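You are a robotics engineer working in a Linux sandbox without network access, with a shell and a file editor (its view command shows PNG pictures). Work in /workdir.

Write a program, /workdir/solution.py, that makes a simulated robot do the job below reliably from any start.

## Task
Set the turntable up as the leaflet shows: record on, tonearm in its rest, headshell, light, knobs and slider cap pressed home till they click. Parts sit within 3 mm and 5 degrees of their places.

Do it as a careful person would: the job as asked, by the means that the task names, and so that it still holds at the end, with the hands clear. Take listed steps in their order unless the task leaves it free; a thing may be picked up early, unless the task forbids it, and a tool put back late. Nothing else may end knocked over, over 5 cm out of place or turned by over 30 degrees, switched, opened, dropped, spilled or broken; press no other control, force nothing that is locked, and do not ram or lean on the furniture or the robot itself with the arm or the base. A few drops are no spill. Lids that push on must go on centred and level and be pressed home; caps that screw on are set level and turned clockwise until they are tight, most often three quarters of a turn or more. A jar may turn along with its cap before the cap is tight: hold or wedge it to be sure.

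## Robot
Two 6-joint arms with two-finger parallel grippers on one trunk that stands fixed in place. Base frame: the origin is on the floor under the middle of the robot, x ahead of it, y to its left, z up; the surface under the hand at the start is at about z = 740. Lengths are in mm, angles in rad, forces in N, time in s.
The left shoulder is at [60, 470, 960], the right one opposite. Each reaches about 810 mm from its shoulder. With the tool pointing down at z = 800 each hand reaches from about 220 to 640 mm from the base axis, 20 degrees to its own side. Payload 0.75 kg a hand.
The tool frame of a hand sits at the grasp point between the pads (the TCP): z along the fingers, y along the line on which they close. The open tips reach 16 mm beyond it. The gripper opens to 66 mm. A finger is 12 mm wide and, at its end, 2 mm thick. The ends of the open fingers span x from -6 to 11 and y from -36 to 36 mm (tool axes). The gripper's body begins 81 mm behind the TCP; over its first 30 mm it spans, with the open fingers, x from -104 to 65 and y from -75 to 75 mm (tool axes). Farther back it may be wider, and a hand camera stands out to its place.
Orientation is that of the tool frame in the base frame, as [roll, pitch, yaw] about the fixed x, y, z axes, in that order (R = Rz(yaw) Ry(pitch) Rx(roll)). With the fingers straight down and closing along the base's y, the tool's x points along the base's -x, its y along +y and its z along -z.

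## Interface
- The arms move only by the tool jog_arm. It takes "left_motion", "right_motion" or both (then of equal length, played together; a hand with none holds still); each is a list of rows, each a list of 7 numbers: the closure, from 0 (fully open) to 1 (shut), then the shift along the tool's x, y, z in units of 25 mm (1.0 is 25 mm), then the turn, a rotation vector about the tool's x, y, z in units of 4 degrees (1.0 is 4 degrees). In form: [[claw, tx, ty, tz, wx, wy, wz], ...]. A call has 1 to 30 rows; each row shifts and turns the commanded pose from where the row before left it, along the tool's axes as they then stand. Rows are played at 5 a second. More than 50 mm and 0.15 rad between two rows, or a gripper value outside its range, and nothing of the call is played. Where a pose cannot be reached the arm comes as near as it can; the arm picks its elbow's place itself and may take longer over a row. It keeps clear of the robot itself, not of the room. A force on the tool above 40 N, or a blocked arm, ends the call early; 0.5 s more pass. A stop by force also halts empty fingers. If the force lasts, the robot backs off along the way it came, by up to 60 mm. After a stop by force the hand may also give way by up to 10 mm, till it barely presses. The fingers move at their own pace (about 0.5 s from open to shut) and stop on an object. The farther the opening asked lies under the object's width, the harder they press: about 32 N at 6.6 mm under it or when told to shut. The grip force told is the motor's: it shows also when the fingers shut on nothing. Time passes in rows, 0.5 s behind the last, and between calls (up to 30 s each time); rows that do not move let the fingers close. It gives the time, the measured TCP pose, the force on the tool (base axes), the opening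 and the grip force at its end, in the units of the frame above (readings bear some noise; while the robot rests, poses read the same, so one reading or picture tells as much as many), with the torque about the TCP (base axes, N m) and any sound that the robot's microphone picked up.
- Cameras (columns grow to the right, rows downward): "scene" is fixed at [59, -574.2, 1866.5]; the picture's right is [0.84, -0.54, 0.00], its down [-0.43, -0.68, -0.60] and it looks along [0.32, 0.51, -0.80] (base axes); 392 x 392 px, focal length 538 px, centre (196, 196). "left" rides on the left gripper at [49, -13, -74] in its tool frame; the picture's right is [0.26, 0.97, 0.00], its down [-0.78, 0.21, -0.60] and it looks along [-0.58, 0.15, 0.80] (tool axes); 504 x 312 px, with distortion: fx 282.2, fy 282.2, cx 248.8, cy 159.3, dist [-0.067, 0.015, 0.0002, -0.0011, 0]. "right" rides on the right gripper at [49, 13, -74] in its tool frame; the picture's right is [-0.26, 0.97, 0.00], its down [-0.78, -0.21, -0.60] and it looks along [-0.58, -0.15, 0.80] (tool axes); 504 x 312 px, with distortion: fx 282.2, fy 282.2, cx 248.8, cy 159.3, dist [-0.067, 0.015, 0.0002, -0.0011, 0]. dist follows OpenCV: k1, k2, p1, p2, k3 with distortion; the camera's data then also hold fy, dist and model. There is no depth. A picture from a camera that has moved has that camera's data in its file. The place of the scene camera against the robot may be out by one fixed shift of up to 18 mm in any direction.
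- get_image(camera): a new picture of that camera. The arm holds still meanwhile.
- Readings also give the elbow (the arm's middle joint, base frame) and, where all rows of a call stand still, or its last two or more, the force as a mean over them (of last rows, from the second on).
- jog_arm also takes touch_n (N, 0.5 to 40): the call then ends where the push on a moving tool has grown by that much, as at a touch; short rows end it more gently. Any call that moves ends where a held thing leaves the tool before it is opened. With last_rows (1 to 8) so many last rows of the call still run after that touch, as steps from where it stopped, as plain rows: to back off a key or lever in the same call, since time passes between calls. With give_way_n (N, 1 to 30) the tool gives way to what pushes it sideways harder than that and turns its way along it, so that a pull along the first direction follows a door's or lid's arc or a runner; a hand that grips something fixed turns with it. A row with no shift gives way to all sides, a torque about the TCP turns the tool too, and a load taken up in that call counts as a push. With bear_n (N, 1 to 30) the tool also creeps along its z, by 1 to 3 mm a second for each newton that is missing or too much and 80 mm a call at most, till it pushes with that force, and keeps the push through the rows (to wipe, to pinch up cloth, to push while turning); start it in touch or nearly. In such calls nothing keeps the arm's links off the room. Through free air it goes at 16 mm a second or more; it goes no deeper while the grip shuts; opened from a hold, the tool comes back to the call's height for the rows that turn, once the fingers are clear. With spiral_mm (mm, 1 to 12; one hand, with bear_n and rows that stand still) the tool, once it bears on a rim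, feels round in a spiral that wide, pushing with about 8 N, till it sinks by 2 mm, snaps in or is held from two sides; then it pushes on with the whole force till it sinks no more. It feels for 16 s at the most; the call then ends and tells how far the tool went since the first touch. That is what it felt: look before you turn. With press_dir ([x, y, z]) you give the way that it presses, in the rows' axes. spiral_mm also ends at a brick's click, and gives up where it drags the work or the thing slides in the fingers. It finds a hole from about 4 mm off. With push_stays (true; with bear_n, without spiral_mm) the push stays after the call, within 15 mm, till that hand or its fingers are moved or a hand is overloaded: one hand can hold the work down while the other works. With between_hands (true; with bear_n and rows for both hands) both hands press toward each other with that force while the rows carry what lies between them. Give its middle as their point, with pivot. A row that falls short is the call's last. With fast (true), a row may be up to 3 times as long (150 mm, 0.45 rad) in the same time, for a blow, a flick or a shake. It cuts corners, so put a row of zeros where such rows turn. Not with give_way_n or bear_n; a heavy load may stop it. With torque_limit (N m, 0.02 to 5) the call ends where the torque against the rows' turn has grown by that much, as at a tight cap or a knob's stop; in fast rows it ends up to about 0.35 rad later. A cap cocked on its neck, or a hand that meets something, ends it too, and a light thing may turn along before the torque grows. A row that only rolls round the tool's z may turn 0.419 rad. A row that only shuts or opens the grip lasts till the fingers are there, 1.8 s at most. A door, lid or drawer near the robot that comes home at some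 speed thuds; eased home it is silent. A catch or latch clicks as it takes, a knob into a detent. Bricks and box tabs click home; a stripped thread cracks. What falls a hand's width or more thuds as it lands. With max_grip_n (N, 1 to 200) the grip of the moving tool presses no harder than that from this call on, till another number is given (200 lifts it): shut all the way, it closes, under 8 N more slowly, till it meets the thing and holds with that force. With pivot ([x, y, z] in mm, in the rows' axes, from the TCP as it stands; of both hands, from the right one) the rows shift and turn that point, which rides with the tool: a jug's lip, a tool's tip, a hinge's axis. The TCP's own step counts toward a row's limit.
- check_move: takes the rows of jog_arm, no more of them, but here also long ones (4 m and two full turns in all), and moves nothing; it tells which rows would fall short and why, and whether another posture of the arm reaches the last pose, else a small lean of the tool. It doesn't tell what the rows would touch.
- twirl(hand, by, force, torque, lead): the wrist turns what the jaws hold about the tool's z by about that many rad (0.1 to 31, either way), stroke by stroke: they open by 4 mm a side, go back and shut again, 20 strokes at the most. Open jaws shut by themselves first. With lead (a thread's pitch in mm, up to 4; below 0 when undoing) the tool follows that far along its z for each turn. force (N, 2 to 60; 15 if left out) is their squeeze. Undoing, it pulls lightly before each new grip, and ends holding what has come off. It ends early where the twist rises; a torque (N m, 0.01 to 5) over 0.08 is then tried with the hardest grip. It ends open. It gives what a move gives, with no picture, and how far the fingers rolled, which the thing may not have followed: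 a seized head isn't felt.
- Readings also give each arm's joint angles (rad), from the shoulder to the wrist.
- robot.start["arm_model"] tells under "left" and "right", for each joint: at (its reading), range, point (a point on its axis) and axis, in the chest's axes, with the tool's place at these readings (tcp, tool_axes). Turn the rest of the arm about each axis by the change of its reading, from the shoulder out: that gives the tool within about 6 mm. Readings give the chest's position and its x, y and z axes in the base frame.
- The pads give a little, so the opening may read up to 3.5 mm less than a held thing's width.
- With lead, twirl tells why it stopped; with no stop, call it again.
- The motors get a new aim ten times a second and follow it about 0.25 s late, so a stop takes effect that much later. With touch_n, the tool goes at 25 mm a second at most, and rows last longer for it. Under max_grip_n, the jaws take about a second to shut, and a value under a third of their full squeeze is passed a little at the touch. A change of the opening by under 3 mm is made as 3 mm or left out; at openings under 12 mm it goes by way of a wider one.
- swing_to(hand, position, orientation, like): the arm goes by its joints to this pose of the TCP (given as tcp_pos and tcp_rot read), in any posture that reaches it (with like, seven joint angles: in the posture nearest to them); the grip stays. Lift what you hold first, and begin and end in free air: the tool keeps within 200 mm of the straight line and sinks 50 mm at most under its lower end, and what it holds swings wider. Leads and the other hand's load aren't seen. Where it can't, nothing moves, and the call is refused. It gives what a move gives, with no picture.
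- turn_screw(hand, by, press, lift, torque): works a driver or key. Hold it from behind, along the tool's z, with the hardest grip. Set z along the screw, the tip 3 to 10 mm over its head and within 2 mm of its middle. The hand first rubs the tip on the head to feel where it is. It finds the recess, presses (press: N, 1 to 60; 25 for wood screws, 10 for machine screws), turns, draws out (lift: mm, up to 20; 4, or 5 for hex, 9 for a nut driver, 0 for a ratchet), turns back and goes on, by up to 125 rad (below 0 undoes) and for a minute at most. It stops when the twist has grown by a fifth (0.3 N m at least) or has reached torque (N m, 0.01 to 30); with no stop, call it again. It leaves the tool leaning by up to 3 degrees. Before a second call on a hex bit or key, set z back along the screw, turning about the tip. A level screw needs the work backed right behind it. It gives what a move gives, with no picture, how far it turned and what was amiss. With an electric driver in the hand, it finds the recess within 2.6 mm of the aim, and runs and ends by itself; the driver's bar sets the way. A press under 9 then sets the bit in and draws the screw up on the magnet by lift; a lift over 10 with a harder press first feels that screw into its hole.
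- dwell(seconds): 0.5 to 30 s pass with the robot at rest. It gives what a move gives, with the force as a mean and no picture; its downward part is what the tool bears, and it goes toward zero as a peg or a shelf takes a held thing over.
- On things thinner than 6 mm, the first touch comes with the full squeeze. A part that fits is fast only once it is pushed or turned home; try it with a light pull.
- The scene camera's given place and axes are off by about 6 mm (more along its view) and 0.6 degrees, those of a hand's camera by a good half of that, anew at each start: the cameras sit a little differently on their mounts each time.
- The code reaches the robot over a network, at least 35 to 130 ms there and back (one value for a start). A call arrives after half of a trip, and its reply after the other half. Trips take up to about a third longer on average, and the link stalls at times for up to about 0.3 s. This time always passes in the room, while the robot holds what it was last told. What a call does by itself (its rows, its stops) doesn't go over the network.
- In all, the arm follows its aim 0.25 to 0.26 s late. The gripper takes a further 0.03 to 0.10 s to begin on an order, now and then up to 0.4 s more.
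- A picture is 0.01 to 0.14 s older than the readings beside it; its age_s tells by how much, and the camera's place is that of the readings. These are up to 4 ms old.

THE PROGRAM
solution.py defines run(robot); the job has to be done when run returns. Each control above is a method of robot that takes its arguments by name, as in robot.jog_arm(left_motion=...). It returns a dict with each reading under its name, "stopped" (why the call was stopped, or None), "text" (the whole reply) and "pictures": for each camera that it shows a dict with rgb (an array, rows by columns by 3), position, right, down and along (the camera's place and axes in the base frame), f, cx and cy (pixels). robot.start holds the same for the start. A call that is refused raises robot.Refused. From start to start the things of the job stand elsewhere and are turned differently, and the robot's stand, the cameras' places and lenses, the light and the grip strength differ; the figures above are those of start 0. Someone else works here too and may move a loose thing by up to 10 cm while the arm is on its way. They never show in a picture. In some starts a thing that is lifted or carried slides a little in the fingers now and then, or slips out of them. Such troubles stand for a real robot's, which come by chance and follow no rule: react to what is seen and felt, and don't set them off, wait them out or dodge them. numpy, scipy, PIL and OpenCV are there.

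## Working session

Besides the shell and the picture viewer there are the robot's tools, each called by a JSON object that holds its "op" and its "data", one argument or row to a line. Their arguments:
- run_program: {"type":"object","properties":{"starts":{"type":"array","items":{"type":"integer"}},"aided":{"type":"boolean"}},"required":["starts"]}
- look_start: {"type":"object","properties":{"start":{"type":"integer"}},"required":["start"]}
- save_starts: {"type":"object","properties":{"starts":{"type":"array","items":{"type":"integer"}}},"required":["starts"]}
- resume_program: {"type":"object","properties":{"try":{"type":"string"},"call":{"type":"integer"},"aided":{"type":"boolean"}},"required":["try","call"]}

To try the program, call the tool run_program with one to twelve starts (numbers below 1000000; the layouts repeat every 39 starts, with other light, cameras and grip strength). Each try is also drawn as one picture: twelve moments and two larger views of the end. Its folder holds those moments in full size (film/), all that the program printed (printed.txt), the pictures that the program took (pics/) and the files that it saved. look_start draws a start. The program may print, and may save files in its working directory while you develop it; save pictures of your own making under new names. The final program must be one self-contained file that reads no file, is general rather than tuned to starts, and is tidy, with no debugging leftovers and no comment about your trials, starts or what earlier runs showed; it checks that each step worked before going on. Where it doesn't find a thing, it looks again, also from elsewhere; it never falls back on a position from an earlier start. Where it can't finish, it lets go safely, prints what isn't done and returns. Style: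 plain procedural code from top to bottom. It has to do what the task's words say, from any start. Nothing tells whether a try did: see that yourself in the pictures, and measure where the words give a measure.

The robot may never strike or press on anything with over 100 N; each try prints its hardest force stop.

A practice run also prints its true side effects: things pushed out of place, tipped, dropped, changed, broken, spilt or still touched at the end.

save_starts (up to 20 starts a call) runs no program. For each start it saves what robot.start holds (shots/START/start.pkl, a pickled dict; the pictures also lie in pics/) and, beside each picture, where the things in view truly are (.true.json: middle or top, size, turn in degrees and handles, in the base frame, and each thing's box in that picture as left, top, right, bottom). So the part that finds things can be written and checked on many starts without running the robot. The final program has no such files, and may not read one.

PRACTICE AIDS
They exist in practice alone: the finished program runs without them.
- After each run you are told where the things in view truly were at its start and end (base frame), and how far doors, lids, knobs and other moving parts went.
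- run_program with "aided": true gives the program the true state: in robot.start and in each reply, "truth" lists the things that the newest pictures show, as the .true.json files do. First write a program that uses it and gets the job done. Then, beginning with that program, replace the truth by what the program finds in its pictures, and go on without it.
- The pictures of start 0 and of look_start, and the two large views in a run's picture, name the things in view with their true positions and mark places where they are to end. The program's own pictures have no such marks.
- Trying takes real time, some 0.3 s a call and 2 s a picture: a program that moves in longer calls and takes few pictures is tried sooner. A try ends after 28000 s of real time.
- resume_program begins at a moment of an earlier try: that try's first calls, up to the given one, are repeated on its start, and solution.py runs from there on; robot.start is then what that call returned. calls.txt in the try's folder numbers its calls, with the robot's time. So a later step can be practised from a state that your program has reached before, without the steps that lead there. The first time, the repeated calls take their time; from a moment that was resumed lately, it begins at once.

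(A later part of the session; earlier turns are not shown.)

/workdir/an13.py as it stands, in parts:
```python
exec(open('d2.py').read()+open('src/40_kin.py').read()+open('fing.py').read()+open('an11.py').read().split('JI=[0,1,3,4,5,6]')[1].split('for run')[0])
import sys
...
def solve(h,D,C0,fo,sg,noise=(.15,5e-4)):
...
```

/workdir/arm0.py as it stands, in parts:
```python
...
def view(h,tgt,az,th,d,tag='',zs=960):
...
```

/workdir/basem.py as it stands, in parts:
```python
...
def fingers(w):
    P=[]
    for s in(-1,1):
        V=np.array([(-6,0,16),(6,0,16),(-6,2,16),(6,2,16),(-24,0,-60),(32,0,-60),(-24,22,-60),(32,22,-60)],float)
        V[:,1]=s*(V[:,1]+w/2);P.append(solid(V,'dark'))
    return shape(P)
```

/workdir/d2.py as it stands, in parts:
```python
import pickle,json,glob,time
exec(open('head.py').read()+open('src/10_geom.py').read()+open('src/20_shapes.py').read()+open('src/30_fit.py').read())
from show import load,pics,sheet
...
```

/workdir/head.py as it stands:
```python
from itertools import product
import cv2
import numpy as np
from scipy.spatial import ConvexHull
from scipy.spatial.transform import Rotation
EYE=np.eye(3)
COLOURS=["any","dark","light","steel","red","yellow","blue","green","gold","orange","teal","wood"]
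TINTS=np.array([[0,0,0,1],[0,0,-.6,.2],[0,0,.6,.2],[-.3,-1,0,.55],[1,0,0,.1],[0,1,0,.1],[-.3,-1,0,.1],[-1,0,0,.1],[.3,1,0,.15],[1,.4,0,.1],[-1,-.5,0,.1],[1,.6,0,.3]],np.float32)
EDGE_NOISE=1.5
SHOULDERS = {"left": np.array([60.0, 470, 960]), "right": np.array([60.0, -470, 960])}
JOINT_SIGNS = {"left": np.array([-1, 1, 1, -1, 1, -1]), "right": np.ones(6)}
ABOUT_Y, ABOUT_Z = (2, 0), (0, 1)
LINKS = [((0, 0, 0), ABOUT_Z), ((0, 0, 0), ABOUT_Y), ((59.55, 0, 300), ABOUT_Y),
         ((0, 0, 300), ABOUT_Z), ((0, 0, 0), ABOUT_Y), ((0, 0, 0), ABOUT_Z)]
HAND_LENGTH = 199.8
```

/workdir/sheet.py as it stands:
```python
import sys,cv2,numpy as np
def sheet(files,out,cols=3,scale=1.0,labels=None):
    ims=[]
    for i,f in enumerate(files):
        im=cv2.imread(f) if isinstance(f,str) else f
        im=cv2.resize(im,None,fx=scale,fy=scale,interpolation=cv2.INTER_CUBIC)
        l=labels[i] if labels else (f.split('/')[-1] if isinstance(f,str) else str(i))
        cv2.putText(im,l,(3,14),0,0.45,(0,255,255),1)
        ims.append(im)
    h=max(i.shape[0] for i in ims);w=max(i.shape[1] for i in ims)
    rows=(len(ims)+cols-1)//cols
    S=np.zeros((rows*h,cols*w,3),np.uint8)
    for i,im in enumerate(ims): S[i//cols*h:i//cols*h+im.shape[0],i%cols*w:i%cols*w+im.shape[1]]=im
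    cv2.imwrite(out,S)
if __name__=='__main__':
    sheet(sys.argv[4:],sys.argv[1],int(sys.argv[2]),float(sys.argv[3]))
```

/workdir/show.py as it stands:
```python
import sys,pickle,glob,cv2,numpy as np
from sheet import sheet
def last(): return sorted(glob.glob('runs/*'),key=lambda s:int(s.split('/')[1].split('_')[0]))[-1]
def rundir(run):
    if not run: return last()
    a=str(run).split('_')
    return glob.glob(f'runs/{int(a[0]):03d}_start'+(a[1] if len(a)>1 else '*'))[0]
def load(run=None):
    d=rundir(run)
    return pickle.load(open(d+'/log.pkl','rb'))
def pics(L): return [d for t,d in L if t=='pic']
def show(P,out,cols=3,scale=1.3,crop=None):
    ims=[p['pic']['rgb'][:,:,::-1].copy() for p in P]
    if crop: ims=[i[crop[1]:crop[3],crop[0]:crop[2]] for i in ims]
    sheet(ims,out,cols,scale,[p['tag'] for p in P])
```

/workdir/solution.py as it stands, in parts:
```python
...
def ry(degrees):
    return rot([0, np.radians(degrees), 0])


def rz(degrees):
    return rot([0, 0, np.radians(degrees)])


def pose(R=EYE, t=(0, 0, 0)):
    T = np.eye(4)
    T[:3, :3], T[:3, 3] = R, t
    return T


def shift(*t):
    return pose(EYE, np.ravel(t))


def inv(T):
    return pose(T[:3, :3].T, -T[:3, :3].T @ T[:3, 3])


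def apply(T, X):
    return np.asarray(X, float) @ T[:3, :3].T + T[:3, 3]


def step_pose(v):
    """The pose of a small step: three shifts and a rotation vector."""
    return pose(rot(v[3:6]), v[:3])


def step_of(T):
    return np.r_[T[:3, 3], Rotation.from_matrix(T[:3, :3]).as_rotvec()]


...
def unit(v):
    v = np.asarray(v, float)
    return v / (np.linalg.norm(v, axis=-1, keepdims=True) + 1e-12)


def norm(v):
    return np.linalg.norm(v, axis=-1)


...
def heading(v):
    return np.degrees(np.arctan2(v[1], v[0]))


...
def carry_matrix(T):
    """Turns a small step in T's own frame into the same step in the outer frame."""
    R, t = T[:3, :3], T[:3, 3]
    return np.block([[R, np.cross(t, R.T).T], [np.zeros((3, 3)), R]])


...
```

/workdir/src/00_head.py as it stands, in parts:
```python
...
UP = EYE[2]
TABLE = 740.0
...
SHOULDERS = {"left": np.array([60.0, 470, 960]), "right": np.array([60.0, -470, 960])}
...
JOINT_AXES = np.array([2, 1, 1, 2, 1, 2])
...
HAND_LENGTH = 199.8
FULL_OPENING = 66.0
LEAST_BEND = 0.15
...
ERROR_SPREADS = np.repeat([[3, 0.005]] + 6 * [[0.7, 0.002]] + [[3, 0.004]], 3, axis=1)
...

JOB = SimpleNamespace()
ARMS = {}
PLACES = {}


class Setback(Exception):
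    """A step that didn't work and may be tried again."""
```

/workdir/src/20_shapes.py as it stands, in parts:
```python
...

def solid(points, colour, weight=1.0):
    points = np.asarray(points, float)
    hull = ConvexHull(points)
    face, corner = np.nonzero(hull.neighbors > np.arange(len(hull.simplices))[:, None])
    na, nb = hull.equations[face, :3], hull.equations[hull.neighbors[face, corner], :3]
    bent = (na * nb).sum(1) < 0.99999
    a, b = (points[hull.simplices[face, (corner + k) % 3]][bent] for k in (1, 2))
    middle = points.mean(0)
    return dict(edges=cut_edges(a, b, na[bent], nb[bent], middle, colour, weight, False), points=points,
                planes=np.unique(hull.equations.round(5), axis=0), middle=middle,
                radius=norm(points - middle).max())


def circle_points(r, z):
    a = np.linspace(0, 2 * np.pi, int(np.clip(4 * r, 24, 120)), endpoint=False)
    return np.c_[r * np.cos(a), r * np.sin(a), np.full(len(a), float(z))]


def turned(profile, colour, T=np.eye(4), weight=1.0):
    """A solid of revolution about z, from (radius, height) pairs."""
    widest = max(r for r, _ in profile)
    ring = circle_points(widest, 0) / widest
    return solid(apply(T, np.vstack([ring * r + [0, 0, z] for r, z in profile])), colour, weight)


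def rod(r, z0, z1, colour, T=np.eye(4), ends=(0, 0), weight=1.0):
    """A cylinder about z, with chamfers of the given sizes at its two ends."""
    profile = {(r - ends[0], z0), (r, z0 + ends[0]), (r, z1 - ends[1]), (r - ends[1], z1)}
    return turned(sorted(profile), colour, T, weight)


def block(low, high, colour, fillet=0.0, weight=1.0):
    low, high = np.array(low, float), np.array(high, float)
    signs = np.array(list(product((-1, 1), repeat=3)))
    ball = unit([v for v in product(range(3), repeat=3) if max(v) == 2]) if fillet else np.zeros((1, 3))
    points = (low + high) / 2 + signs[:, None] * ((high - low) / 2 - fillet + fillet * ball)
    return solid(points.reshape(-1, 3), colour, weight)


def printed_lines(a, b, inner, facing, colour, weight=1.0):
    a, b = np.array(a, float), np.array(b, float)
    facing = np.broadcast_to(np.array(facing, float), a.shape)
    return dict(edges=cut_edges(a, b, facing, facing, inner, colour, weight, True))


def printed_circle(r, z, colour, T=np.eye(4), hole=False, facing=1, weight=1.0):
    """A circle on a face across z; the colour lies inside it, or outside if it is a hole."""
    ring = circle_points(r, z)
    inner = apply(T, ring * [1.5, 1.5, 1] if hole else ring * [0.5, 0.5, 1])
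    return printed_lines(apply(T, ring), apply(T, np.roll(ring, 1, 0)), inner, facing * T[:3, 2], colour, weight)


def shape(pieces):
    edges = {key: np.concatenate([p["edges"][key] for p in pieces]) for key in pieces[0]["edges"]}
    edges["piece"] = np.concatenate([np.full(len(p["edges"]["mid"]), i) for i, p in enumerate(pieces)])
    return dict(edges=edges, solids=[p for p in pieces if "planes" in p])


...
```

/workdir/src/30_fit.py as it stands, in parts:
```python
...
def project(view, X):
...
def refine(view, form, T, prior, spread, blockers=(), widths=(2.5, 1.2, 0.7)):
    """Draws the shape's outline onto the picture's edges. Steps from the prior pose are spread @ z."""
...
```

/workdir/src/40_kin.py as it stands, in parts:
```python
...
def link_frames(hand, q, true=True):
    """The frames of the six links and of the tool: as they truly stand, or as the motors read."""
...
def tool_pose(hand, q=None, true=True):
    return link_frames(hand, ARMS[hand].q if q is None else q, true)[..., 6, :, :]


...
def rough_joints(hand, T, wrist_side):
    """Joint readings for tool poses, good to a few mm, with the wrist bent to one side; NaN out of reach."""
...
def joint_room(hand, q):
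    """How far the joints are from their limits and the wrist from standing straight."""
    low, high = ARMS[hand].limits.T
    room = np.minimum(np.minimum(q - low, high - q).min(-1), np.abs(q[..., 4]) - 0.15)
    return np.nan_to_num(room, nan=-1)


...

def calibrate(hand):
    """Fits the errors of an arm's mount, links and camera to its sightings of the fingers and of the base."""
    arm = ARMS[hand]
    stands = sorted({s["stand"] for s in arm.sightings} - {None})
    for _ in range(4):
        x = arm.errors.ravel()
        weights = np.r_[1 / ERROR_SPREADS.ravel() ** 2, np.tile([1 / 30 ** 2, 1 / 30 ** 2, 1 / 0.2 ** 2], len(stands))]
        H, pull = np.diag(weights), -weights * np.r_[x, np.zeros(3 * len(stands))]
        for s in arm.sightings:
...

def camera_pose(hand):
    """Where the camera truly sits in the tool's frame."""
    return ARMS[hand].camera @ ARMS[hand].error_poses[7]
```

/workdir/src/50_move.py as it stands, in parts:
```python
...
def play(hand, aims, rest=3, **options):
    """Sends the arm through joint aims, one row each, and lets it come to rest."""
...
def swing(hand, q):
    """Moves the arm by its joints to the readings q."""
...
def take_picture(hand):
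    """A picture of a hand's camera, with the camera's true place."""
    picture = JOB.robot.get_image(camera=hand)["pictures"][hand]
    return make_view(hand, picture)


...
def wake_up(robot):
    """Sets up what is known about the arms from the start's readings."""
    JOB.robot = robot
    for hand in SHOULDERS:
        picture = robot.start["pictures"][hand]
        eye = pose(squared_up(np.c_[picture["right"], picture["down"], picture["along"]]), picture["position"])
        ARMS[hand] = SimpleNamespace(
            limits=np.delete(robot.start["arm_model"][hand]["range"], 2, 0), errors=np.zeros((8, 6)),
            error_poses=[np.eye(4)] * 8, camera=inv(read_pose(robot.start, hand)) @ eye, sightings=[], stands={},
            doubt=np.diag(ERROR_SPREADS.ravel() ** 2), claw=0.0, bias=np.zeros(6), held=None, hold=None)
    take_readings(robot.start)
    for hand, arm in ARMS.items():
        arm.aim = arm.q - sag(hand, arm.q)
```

View /workdir/v/a.png

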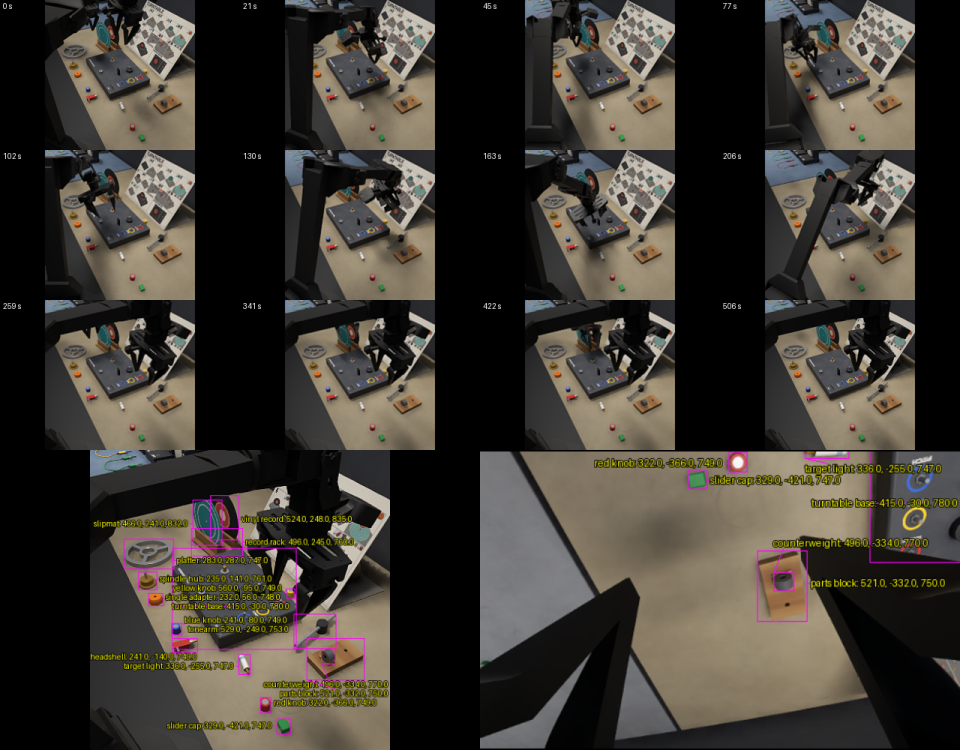

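```bash
cd /workdir && python - <<'EOF'
import re
s=open('src/20_shapes.py').read()
s=s.replace('''def solid(points, colour, weight=1.0):
    points = np.asarray(points, float)
''','''def solid(points, colour, weight=1.0, T=np.eye(4), rounded=False):
    """The hull of points given in frame T. Its bounds are a box there, or a cylinder about z if rounded."""
    low, high = np.min(points, 0), np.max(points, 0)
    bounds = inv(T @ shift((low + high) / 2)), (high - low) / 2, rounded * (high - low)[:2].min() / 2
    points = apply(T, points)
''').replace('''planes=np.unique(hull.equations.round(5), axis=0), middle=middle,
                radius=norm(points - middle).max())''','''planes=np.unique(hull.equations.round(5), axis=0), middle=middle,
                radius=norm(points - middle).max(), bounds=bounds, colour=colour)''')
s=s.replace("solid(apply(T, np.vstack([ring * r + [0, 0, z] for r, z in profile])), colour, weight)","solid(np.vstack([ring * r + [0, 0, z] for r, z in profile]), colour, weight, T, rounded=True)")
s=s.replace("def block(low, high, colour, fillet=0.0, weight=1.0):","def block(low, high, colour, fillet=0.0, weight=1.0, T=np.eye(4)):").replace("solid(points.reshape(-1, 3), colour, weight)","solid(points.reshape(-1, 3), colour, weight, T)")
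s=s.replace('''    return dict(edges=edges, solids=[p for p in pieces if "planes" in p])
''','''    solids = [p for p in pieces if "planes" in p]
    points = np.vstack([s["points"] for s in solids] or [edges["mid"]])
    middle = (points.min(0) + points.max(0)) / 2
    return dict(edges=edges, solids=solids, points=points, middle=middle, radius=norm(points - middle).max())


def only_edges(piece, wanted):
    """The piece, of which only the edges at the wanted places are looked for."""
    piece["edges"]["weight"] *= wanted(*piece["edges"]["mid"].T)
    return piece


def distance_to(s, X):
    """The signed distance of points from the bounds of a solid."""
    T, half, corner = s["bounds"]
    d = np.abs(apply(T, X)) - half
    flat = d[:, :2] + corner
    across = norm(np.maximum(flat, 0)) + np.minimum(flat.max(1), 0) - corner
    return np.hypot(np.maximum(across, 0), np.maximum(d[:, 2], 0)) + np.minimum(np.maximum(across, d[:, 2]), 0)
''')
open('src/20_shapes.py','w').write(s)
s=open('src/40_kin.py').read()
a=s.index('def calibrate(hand)')
s=s[:a]+'''def camera_pose(hand):
    """Where the camera truly sits in the tool's frame."""
    return ARMS[hand].camera @ ARMS[hand].error_poses[7]


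def sighting_slopes(hand, q, stand):
    """How the seen pose of a stand of the base (or of the fingers, for None) changes with the unknowns."""
    frames = link_frames(hand, q)
    eye = frames[6] @ camera_pose(hand)
    thing = frames[6] if stand is None else JOB.stands[stand]
    arm_slopes = np.zeros((6, 2, 8, 6))
    for k, frame in enumerate([shift(SHOULDERS[hand]), *frames[:6], eye]):
        if stand is not None or k == 7:
            arm_slopes[:, list(ARMS).index(hand), k] = -carry_matrix(inv(thing) @ frame)
    stand_slopes = np.zeros((6, len(JOB.stands), 3))
    if stand is not None:
        stand_slopes[:, stand] = np.eye(6)[:, [0, 1, 5]]
    noise = carry_matrix(inv(thing) @ frames[6]) * np.repeat([0.15, 0.0005], 3)
    return inv(eye) @ thing, np.c_[arm_slopes.reshape(6, -1), stand_slopes.reshape(6, -1)], noise @ noise.T


def calibrate():
    """Fits the errors of the arms' mounts, links and cameras to all sightings of the fingers and of the base."""
    weights = 1 / np.r_[np.tile(ERROR_SPREADS.ravel(), 2), np.tile([30, 30, 0.15], len(JOB.stands))] ** 2
    for turn in range(4):
        errors = np.ravel([arm.errors for arm in ARMS.values()])
        H, pull = np.diag(weights), -weights * np.r_[errors, np.zeros(3 * len(JOB.stands))]
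        for s in JOB.sightings:
            expected, A, noise = sighting_slopes(s["hand"], s["q"], s["stand"])
            miss = step_of(inv(s["T"]) @ expected)
            W = np.linalg.inv(np.linalg.inv(s["information"] + 1e-6 * np.eye(6)) + noise)
            s["misfit"] = miss @ W @ miss
            W = W / (1 + s["misfit"] / 30) if turn > 1 else W
            H, pull = H + A.T @ W @ A, pull - A.T @ W @ miss
        step = np.linalg.solve(H, pull)
        for arm, change in zip(ARMS.values(), step[:len(errors)].reshape(2, 8, 6)):
            arm.errors = arm.errors + change
            arm.error_poses = [step_pose(e) for e in arm.errors]
        JOB.stands = [T @ step_pose([dx, dy, 0, 0, 0, yaw])
                      for T, (dx, dy, yaw) in zip(JOB.stands, step[len(errors):].reshape(-1, 3))]
    JOB.doubt = np.linalg.inv(H)


'''
open('src/40_kin.py','w').write(s)
s=open('src/50_move.py').read()
s=s.replace("    JOB.robot = robot\n","    JOB.robot, JOB.sightings, JOB.stands = robot, [], []\n    PLACES.clear()\n").replace('''@ eye, sightings=[], stands={},
            doubt=np.diag(ERROR_SPREADS.ravel() ** 2), claw''','''@ eye,
            claw''')
open('src/50_move.py','w').write(s)
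EOF
cat > src/25_base.py <<'EOF'
# ---------------------------------------------------------------- the hand and the turntable's base

def finger_shape(width):
    """The two fingers in the tool's frame. Only the edges that stand against the background are looked for."""
    pieces = []
    for side in (-1, 1):
        def across(points):
            return (np.array(points) + [0, width / 2, 0]) * [1, side, 1]

        def on_outline(x, y, z):
            return (z > 15.9) | (z > -30) & ((x > 0) == (side * y - width / 2 > 0.85 + 0.27 * (16 - z)))

        corners = [*product((-2.1, 7.9), (0, 1.7), [16]), *product((-24, 20), (6.1, 28.7), [-45])]
        pieces.append(only_edges(solid(across(corners), "dark"), on_outline))
        ring = circle_points(10, 0)[:, [0, 2, 1]]
        boss = [ring + (x, y, z) for x, z in ((17, -50), (19, -66)) for y in (5, 28)]
        pieces.append(solid(across(np.vstack(boss + [[(-24, 6, -45), (-24, 29, -45)]])), "dark", 0))
    return shape(pieces)


def hand_spheres(hand, width):
    """Spheres (x, y, z, radius) that cover the hand, with a margin that grows away from the fingertips."""
    spheres = []
    for z, side in product((16, 12, 8, 3, -3, -10, -18, -27, -36, -45), (-1, 1)):
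        back = (16 - z) / 61
        for x, y in product((-2.1 - 20 * back, 2.9 - 5 * back, 7.9 + 10 * back), (8 * back, 1.7 + 25 * back)):
            spheres.append((x, side * (width / 2 + y), z, 0.3 + 4 * back))
    spheres += [(x, side * (width / 2 + 17), z, 17) for x, z, side in product((-12, 14), (-56, -74), (-1, 1))]
    spheres += [(x, y, -97, 21) for x, y in product((-8, 8), range(-60, 61, 20))]
    spheres += [(x, y, -112, 29) for x, y in product((-45, -66, -87), (-6, 6))]
    spheres += [(*ARMS[hand].camera[:2, 3], -90, 22), (28, 0, -102, 22)]
    spheres += [(0, 0, z, 38) for z in (-130, -165, -200)]
    return np.array(spheres, float)


def base_shape():
    body = block((-160, -110, 0), (160, 110, DECK), "dark", fillet=6.3, weight=0.5)
    pieces = [only_edges(body, lambda x, y, z: z > 12)]
    for colour, spot in KNOB_SPOTS.items():
        T = shift(*spot, DECK)
        pieces += [printed_circle(15.5, 0, colour, T), printed_circle(11.9, 0, colour, T, hole=True),
                   rod(2.95, 2, 14.5, "any", T, (0, 0.6), 0.5)]
    T = shift(*PIVOT, DECK)
    pieces += [rod(17, 0, 11.8, "dark", T, (0, 0.7), 0.5), rod(3.95, 11.8, 26.7, "any", T, (0, 0.8), 0.5)]
    T = shift(*SOCKET, DECK)
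    pieces += [rod(8.95, 0, 12.2, "any", T, (0, 0.5)), printed_circle(3.3, 12.2, "light", T, hole=True, weight=0.5)]
    T = shift(*POST, DECK)
    pieces += [printed_circle(12, 1.9, "light", T), rod(4.9, 1.9, 17.8, "gold", T, (0, 0.8))]
    T = shift(*REST, DECK)
    pieces += [block((-7.8, -3.9, 0), (7.8, 3.9, 26.6), "dark", weight=0.5, T=T)]
    pieces += [block((x, -3.9, 26.6), (x + 3.2, 3.9, 33.6), "dark", weight=0.5, T=T) for x in (-7.8, 4.6)]
    T = shift(*TAB, DECK)
    slot = apply(T, [(20, 2, 0), (-20, 2, 0), (-20, -2, 0), (20, -2, 0)])
    pieces += [block((-3.9, -0.95, 0), (3.9, 0.95, 11.7), "any", weight=0.5, T=T),
               printed_lines(slot, np.roll(slot, 1, 0), slot.mean(0), UP, "dark", 0.5)]
    return shape(pieces)


EOF
python - <<'EOF'
s=open('/workdir/src/00_head.py').read()
s=s.replace('''JOB = Simple''','''# The turntable's base, in its own frame: x toward the controls, y toward the back.
DECK = 47.0
POST, PIVOT, REST, SOCKET, TAB = (-64, 12), (58, 50), (58, -12), (4, -84), (126, -80)
KNOB_SPOTS = {"red": (126, 72), "yellow": (126, 22), "blue": (126, -28)}

JOB = Simple''').replace("PLACES = {}\n","PLACES = {}\nSHAPES = {}\n")
open('/workdir/src/00_head.py','w').write(s)
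EOF
cat > src/55_travel.py <<'EOF'
# ---------------------------------------------------------------- keeping clear of things

def clearance(centres, radii, skip=()):
    """For each set of spheres, the least gap to the table, the robot's trunk and the things on the table."""
    gaps = np.minimum(centres[..., 2] - TABLE, centres[..., 0] - TRUNK_FRONT + np.maximum(np.abs(centres[..., 1]) - 350, 0)) - radii
    radii = np.broadcast_to(radii, gaps.shape)
    for name, T in PLACES.items():
        if name not in skip:
            form, local = SHAPES[name], apply(inv(T), centres)
            near = norm(local - form["middle"]) - radii < form["radius"] + 30
            local, sizes, least = local[near], radii[near], gaps[near]
            for s in form["solids"]:
                close = norm(local - s["middle"]) - sizes < s["radius"] + 30
                least[close] = np.minimum(least[close], distance_to(s, local[close]) - sizes[close])
            gaps[near] = least
    return np.minimum(gaps.min(-1), 30)


def hand_clearance(hand, poses, width, skip=()):
    spheres = hand_spheres(hand, width)
    return clearance(spheres[:, :3] @ np.swapaxes(poses[:, :3, :3], 1, 2) + poses[:, None, :3, 3], spheres[:, 3], skip)


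def arm_spheres(hand, q):
    """The centres and radii of spheres round the forearm, the hand and what it holds."""
    arm, frames = ARMS[hand], link_frames(hand, q)
    spheres = hand_spheres(hand, arm.width)
    if arm.held:
        points = SHAPES[arm.held]["points"]
        points = points[np.unique(np.round(points / 12), axis=0, return_index=True)[1]]
        spheres = np.vstack([spheres, np.c_[apply(arm.hold, points), np.zeros(len(points))]])
    centres = spheres[:, :3] @ np.swapaxes(frames[:, 6, :3, :3], 1, 2) + frames[:, 6, None, :3, 3]
    forearm = frames[:, 2, None, :3, 3] + frames[:, 2, None, :3, 2] * np.arange(0, 300, 50)[:, None]
    return np.concatenate([centres, forearm], 1), np.r_[spheres[:, 3], np.full(6, 42)]


def arm_clearance(hand, q):
    """The least gap round an arm for each set of joint readings, the other arm included."""
    centres, radii = arm_spheres(hand, q)
    others, sizes = arm_spheres(OTHER[hand], ARMS[OTHER[hand]].q[None])
    others, sizes = others[0, sizes > 15], sizes[sizes > 15]
    apart = (norm(centres[:, ::3, None] - others) - radii[::3, None] - sizes).min((1, 2)) - 15
    return np.minimum(clearance(centres, radii), apart)


def swing_is_clear(hand, a, b, ends):
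    """Whether a swing keeps its distance. Near the given ends (place, gap) of the way it may pass closer."""
    path = np.linspace(a, b, int(np.abs(b - a).max() / 0.04) + 3)
    at = tool_pose(hand, path)[:, :3, 3]
    wanted = np.min([np.full(len(at), 22.0)] + [gap - 2 + 0.25 * norm(at - place) for place, gap in ends], 0)
    return all((arm_clearance(hand, path[k::4]) > wanted[k::4]).all() for k in (2, 0, 1, 3) if k < len(path))


def find_way(hand, goal):
    """Joint readings to swing through on the way to the goal, or None."""
    start = ARMS[hand].q
    pair = np.array([start, goal])
    ends = list(zip(tool_pose(hand, pair)[:, :3, 3], arm_clearance(hand, pair)))
    lifts = [size * np.array(way) for size in (0.12, 0.25, 0.45, 0.7)
             for way in ((0, -1, 0.5, 0, 0, 0), (0, -1, 0, 0, 0, 0), (0, -1, 1, 0, 0, 0))]
    middle = (start + goal) / 2
    ways = [[]] + [[q + lift] for lift in lifts for q in (middle, goal, start)]
    ways += [[start + lift, goal + lift] for lift in lifts]
    rng = np.random.default_rng(0)
    ways += [[start + lifts[rng.integers(12)], middle + lifts[6] + rng.normal(0, 0.4, 6), goal + lifts[rng.integers(12)]]
             for _ in range(60)]
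    for way in ways:
        stops = [start, *way, goal]
        if all(joint_room(hand, q) > -0.12 and joint_room(hand, q + [0, 0, 0, 0, 0.3 * np.sign(q[4]), 0]) > 0 for q in way) \
                and all(swing_is_clear(hand, a, b, ends) for a, b in zip(stops, stops[1:])):
            return stops[1:]
    return None


def parking_joints(hand):
    """A posture high up and to the side, with the hand turned about as it is now."""
    q = ARMS[hand].q
    return np.array([-0.1, -0.55, 1.75, 0, 1.45, np.clip(q[5], -2.6, 2.6)])


def travel(hand, goal):
    """Takes an arm to the joint readings, round the things on the table. The other arm makes room if it has to."""
    way = find_way(hand, goal)
    other = OTHER[hand]
    if way is None and norm(ARMS[other].q - parking_joints(other)) > 0.2:
        for q in find_way(other, parking_joints(other)) or []:
            swing(other, q)
        way = find_way(hand, goal)
    if way is None:
        raise Setback("no clear way for the arm")
    for q in way:
        swing(hand, q)


def park(hand):
    if norm(ARMS[hand].q - parking_joints(hand)) > 0.2:
        travel(hand, parking_joints(hand))


def tool_turn(azimuth, tilt, spin):
    """A tool that leans from straight down toward the azimuth. With no spin its camera is on the near side."""
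    return rz(azimuth) @ ry(180 - tilt) @ rz(spin)


def go_to_view(hand, target, distance, turns, costs):
    """Takes the camera to the cheapest free view of the target, with one of the given turns of the tool."""
    eye = camera_pose(hand)
    spot = apply(eye, distance * unit([0, -0.24, 1]))
    poses = np.array([pose(R, target - R @ spot) for R in turns])
    q = np.vstack([rough_joints(hand, poses, side) for side in (1, -1)])
    costs = np.tile(costs, 2) + 0.15 * np.abs(q - ARMS[hand].q).sum(1) + 0.3 * np.abs(q[:, 3])
    for k in [k for k in np.argsort(costs) if joint_room(hand, q[k]) > 0.08][:60]:
        if arm_clearance(hand, q[k][None])[0] > 20:
            try:
                travel(hand, q[k])
            except Setback:
                continue
            play(hand, [], rest=3)
            return True
    return False


EOF
sed -i 's/^FULL_OPENING = 66.0/FULL_OPENING = 66.0\nTRUNK_FRONT = 90.0\nOTHER = {"left": "right", "right": "left"}/' src/00_head.py
cat > src/60_sight.py <<'EOF'
# ---------------------------------------------------------------- measuring the arms against the base

def finger_blocker(view):
    return finger_shape(view["width"]), inv(camera_pose(view["hand"])), 0.8


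def add_sighting(view, found, stand):
    JOB.sightings.append(dict(hand=view["hand"], q=view["q"], stand=stand, T=found["T"], information=found["information"]))
    calibrate()
    view["T"] = tool_pose(view["hand"], view["q"]) @ camera_pose(view["hand"])


def sight_fingers(view):
    """Measures how the camera sits against the fingers."""
    eye = ARMS[view["hand"]].camera
    found = fit(view, finger_shape(view["width"]), inv(eye), carry_matrix(eye) * ERROR_SPREADS[7], tries=4000)
    if found["support"] > 0.7:
        add_sighting(view, found, None)
    return found["support"] > 0.7


def sight_base(view):
    """Measures the base where it is expected in the picture and improves the arm's calibration with it."""
    stand = len(JOB.stands) - 1
    expected, A, noise = sighting_slopes(view["hand"], view["q"], stand)
    spread = np.linalg.cholesky(2 * A @ JOB.doubt @ A.T + 9 * noise)
    blockers = [finger_blocker(view)]
    found = fit(view, SHAPES["base"], expected, spread, blockers, tries=6000, keep=3)
    found = refine(view, SHAPES["base"], found["T"], found["T"], 3 * spread, blockers, (1, 0.7))
    good = found["support"] > 0.72 and found["count"] > 100
    if good:
        add_sighting(view, found, stand)
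        PLACES["base"] = JOB.stands[-1]
    trace("base", view, found)
    return good


EOF
cat > dbg.py <<'EOF'

# ================= development aids
import pickle, time
LOG=[];TRUTH={}
np.set_printoptions(precision=2,suppress=True,linewidth=200)
def trace(tag,view=None,found=None,**k):
    if found is not None: print('  %.0f fit %s: support %.2f count %d surprise %.1f'%(JOB.reply['clock'],tag,found['support'],found['count'],found.get('surprise',0)),*['%s %s'%i for i in k.items()])
    if view is not None: view.setdefault('fits',[]).append((tag,found))
class Spy:
    def __init__(s,r): s.r=r;s.start=r.start;s.Refused=r.Refused;s.n=0;s.note(r.start)
    def note(s,r):
        for t in r.get('truth') or []: TRUTH[t['name']]=t
    def __getattr__(s,name):
        def f(**k):
            s.n+=1
            r=getattr(s.r,name)(**k);s.note(r)
            extra=[l for l in r['text'].split('\n') if not l.startswith(('clock','left','right','chest','truth')) and name!='get_image']
            if extra or r['stopped']: print('  call',s.n,name,{a:b for a,b in k.items() if 'motion' not in a and a not in('position','like','orientation')},'->',r['stopped'],extra)
            LOG.append(('call',dict(n=s.n,name=name,args=k,r={a:b for a,b in r.items() if a not in('pictures','text')})))
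            return r
        return f
_mv=make_view
def make_view(hand,picture):
    v=_mv(hand,picture);v['n']=JOB.robot.n;v['truth']=dict(TRUTH);v['places']=dict(PLACES);v['cam']=camera_pose(hand);LOG.append(('view',v));return v
def save():
    for t,v in LOG:
        if t=='view':
            for k in ('image','slopes','tints','classes'): v.pop(k,None)
    pickle.dump((LOG,{h:dict(vars(a)) for h,a in ARMS.items()},JOB.sightings,JOB.stands),open('log.pkl','wb'))
EOF
cat > e3.py <<'EOF'
def thing(n): return np.array(TRUTH[n]['centre'])
def run(robot):
    robot=Spy(robot)
    try: job(robot)
    finally: save()
def tour():
    for hand in ('right','left'):
        park(OTHER[hand])
        for spot,d,da,tilt,spin in [((90,0),330,0,10,0),((60,0),300,50,15,0),((60,0),300,-50,15,0),((70,20),280,0,20,90),((70,-20),280,0,30,180),((40,0),260,45,30,180),((40,0),260,-45,30,-90)]:
            tg=apply(PLACES['base'],(*spot,DECK));a=heading(tg-SHOULDERS[hand])
            C=[(x,y,z) for x in(-30,-15,0,15,30) for y in(-10,0,10,20) for z in(-20,0,20)]
            if go_to_view(hand,tg,d,[tool_turn(a+da+x,tilt+y,spin+z) for x,y,z in C],[(abs(x)+2*abs(y)+abs(z))/15 for x,y,z in C]):
                sight_base(take_picture(hand))
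        print(hand,1e3*ARMS[hand].errors[range(1,7),3+JOINT_AXES],ARMS[hand].errors[0,:3],ARMS[hand].errors[7,:3],[round(s['misfit']) for s in JOB.sightings])
def begin(robot):
    wake_up(robot);SHAPES['base']=base_shape()
    b=TRUTH['turntable base'];JOB.stands=[pose(rz(b['yaw']),[*b['centre'][:2],TABLE])];calibrate();JOB.doubt[-3:,-3:]=np.diag([4,4,1e-4]);PLACES['base']=JOB.stands[-1]
    for h in ARMS:
        v=make_view(h,robot.start['pictures'][h]);print('fingers',sight_fingers(v));JOB.doubt[-3:,-3:]=np.diag([4,4,1e-4]) if h=='left' else JOB.doubt[-3:,-3:];sight_base(v)
    park('left');park('right');robot.get_image(camera='scene')
    for n in ('record rack','leaflet'):
        if n in TRUTH:
            t=TRUTH[n];PLACES[n]=pose(rz(t['yaw']),[*t['centre'][:2],TABLE])
    SHAPES['record rack']=shape([block((-90,-55,0),(90,55,185),'any')])
    SHAPES['leaflet']=shape([block((-210,-96,0),(210,96,50),'any'),block((-210,-60,0),(210,96,130),'any'),block((-210,-10,0),(210,96,265),'any')])
    tour()
def job(robot):
    begin(robot)
    def views(hand,n,d,looks,dz=0):
        for az,el in looks:
            want=rz(az)@ry(90+(90-el))@UP if 0 else np.array([np.cos(np.radians(az))*np.cos(np.radians(el)),np.sin(np.radians(az))*np.cos(np.radians(el)),-np.sin(np.radians(el))])
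            turns=[tool_turn(a,t,s) for a in range(0,360,20) for t in (0,12,24,36,48) for s in range(0,360,45)]
            aim=camera_pose(hand)[:3,:3]@unit([0,-.24,1])
            if go_to_view(hand,thing(n)+[0,0,dz],d,turns,[np.degrees(np.arccos(np.clip(want@R@aim,-1,1)))/6 for R in turns]): take_picture(hand)['tag']=n
            else: print('no view',n,az,el)
    R4=[(0,45),(90,45),(180,50),(270,45),(0,90)]
    for hand,names in (('right',['target light','slider cap','red knob','headshell','tonearm','counterweight']),('left',['single adapter','spindle hub','platter','record rack'])):
        park(OTHER[hand])
        for n in names:
            d={'tonearm':190,'platter':230,'record rack':330}.get(n,140)
            y=TRUTH[n]['yaw'] if n in('target light','slider cap','headshell') else 0
            views(hand,n,d,[(a+y,e) for a,e in (R4 if n not in('red knob','single adapter','spindle hub') else [(0,35),(90,45),(0,90)])],60*(n=='record rack'))
    park('left')
    if 'leaflet' in TRUTH:
        for dy in(-110,0,110):
            TRUTH['x']=dict(centre=thing('leaflet')+[-30,dy,0]);views('right','x',260,[(0,30)])
EOF
cat > mk.sh <<'EOF'
#!/bin/bash
# usage: mk.sh extra files...
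cat src/*.py dbg.py "$@" > solution.py && python -c "import solution"
EOF
chmod +x mk.sh; ./mk.sh e3.py
```

```text
(no output)
```

{"op": "run_program", "data": {
  "starts": [34],
  "aided": true
}}

```text
start 34: the program ran to its end; ended at 226 s after 195 calls; force stops 0; side effects: none; picture: runs/011_start34/film.png
truly, at the start (base frame, mm): turntable base middle [409.0, 17.0, 780.0], turned -96.0 degrees; spindle hub middle [217.0, 132.0, 761.0], turned -94.0 degrees; platter middle [287.0, 290.0, 747.0], turned -83.0 degrees; slipmat middle [503.0, 296.0, 832.0], turned -94.0 degrees; single adapter middle [203.0, -48.0, 748.0], turned -88.0 degrees; vinyl record middle [561.0, 292.0, 835.0], turned -94.0 degrees; tonearm middle [429.0, -189.0, 753.0], turned -94.0 degrees; counterweight middle [371.0, -258.0, 770.0], turned -91.0 degrees; headshell middle [271.0, -198.0, 749.0], turned -97.0 degrees; target light middle [378.0, -329.0, 747.0], turned 121.0 degrees; yellow knob middle [252.0, -258.0, 749.0], turned 51.0 degrees; blue knob middle [238.0, 51.0, 749.0], turned 85.0 degrees; slider cap middle [565.0, -265.0, 747.0], turned -84.0 degrees; record rack middle [533.0, 294.0, 760.0], turned -94.0 degrees; parts block middle [396.0, -257.0, 750.0], turned -91.0 degrees; leaflet middle [712.0, -54.0, 873.0], turned -97.0 degrees
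truly, at the end (base frame, mm): turntable base middle [409.0, 17.0, 780.0], turned -96.0 degrees; spindle hub middle [217.0, 132.0, 761.0], turned -94.0 degrees; platter middle [287.0, 290.0, 747.0], turned -83.0 degrees; slipmat middle [503.0, 296.0, 832.0], turned -94.0 degrees; vinyl record middle [561.0, 292.0, 835.0], turned -94.0 degrees; tonearm middle [429.0, -189.0, 753.0], turned -94.0 degrees; counterweight middle [345.0, -254.0, 770.0], turned -133.0 degrees; headshell middle [271.0, -198.0, 749.0], turned -97.0 degrees; target light middle [378.0, -329.0, 747.0], turned 121.0 degrees; yellow knob middle [252.0, -258.0, 749.0], turned 51.0 degrees; blue knob middle [238.0, 51.0, 749.0], turned 85.0 degrees; slider cap middle [565.0, -265.0, 747.0], turned -84.0 degrees; leaflet middle [712.0, -54.0, 873.0], turned -97.0 degrees; record rack middle [533.0, 294.0, 760.0], turned -94.0 degrees; parts block middle [393.0, -252.0, 750.0], turned -94.0 degrees
fingers True
  0 fit base: support 0.98 count 257 surprise 0.0
fingers True
  0 fit base: support 0.99 count 311 surprise 0.0
  8 fit base: support 0.94 count 538 surprise 0.0
  11 fit base: support 0.97 count 598 surprise 0.0
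  15 fit base: support 0.97 count 483 surprise 0.2
  18 fit base: support 0.98 count 523 surprise 0.2
  21 fit base: support 0.94 count 455 surprise 0.2
  24 fit base: support 0.99 count 515 surprise 0.2
  28 fit base: support 0.96 count 472 surprise 0.1
right [-26.44   1.92   1.8   74.39  37.64 -52.77] [ 0.61 -0.88  1.87] [-0.84  2.82  8.06] [0, 0, 1, 1, 1, 0, 1, 1, 1, 1, 0]
  34 fit base: support 0.95 count 492 surprise 0.0
  37 fit base: support 0.97 count 545 surprise 0.0
  41 fit base: support 0.96 count 520 surprise 0.1
  43 fit base: support 0.94 count 483 surprise 0.1
  47 fit base: support 0.97 count 448 surprise 0.1
  50 fit base: support 0.98 count 471 surprise 0.0
  54 fit base: support 0.93 count 436 surprise 0.1
left [  0.9   -1.62   6.95 -13.1    8.51  -1.57] [-0.56  1.66  1.58] [ 1.59 -0.16  1.05] [0, 0, 1, 1, 1, 0, 1, 1, 1, 1, 0, 0, 0, 2, 4, 1, 0, 0]
no view red knob 0 35
no view headshell -7.0 45
no view single adapter 0 35
no view spindle hub 0 35
no view platter 0 45
```

```bash
cd /workdir && cat > d3.py <<'EOF'
import pickle,json,glob,time,sys
exec(''.join(open(f).read() for f in sorted(glob.glob('src/*.py'))))
from show import rundir,sheet
np.set_printoptions(precision=2,suppress=True,linewidth=200)
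exec('def draw'+open('d2.py').read().split('def draw')[1])
def trace(*a,**k): pass
def getrun(run=None):
    LOG,A,JOB.sightings,JOB.stands=pickle.load(open(rundir(run)+'/log.pkl','rb'))[:4]
    for h,a in A.items(): ARMS[h]=SimpleNamespace(**a)
    V=[v for t,v in LOG if t=='view']
    for v in V: v['image']=v['rgb'].astype(np.float32)
    return V,[v for t,v in LOG if t=='call']
def crop_at(v,X,half,out=300,im=None,k=1):
    u=project(v,apply(inv(v['T']),X));im=v['rgb'][:,:,::-1].copy() if im is None else im
    M=np.array([[1,0,-((u[0]+.5)*k-half*k)],[0,1,-((u[1]+.5)*k-half*k)]])*out/(2*half*k)
    return cv2.warpAffine(im,M,(out,out),flags=cv2.INTER_CUBIC)
EOF
python - <<'EOF'
exec(open('d3.py').read())
V,C=getrun('11')
print([(i,v.get('tag')) for i,v in enumerate(V) if 'tag' in v])
S=[v for v in V if v.get('tag') in('target light','slider cap','red knob','single adapter')]
sheet([crop_at(v,v['truth'][v['tag']]['centre'],62 if 'light' in v['tag'] or 'adap' in v['tag'] else 42) for v in S],'v/a.png',5,1,[v['tag'] for v in S])
S=[v for v in V if v.get('tag') in('record rack','x')]
sheet([v['rgb'][:,:,::-1].copy() for v in S],'v/b.png',3,1.2)
print([(i,v['truth']['counterweight']['centre'],v['truth']['counterweight']['yaw']) for i,v in enumerate(V) if i>20 and i<45 and v['truth']['counterweight']!=V[i-1]['truth']['counterweight']])
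EOF
```

```text
[(16, 'target light'), (17, 'target light'), (18, 'target light'), (19, 'target light'), (20, 'target light'), (21, 'slider cap'), (22, 'slider cap'), (23, 'slider cap'), (24, 'slider cap'), (25, 'slider cap'), (26, 'red knob'), (27, 'red knob'), (28, 'headshell'), (29, 'headshell'), (30, 'headshell'), (31, 'headshell'), (32, 'tonearm'), (33, 'tonearm'), (34, 'tonearm'), (35, 'tonearm'), (36, 'tonearm'), (37, 'counterweight'), (38, 'counterweight'), (39, 'counterweight'), (40, 'counterweight'), (41, 'counterweight'), (42, 'single adapter'), (43, 'single adapter'), (44, 'spindle hub'), (45, 'spindle hub'), (46, 'platter'), (47, 'platter'), (48, 'platter'), (49, 'platter'), (50, 'record rack'), (51, 'record rack'), (52, 'record rack'), (53, 'record rack'), (54, 'record rack'), (55, 'x'), (56, 'x'), (57, 'x')]
[(37, [345.0, -254.0, 770.0], -133.0)]
```

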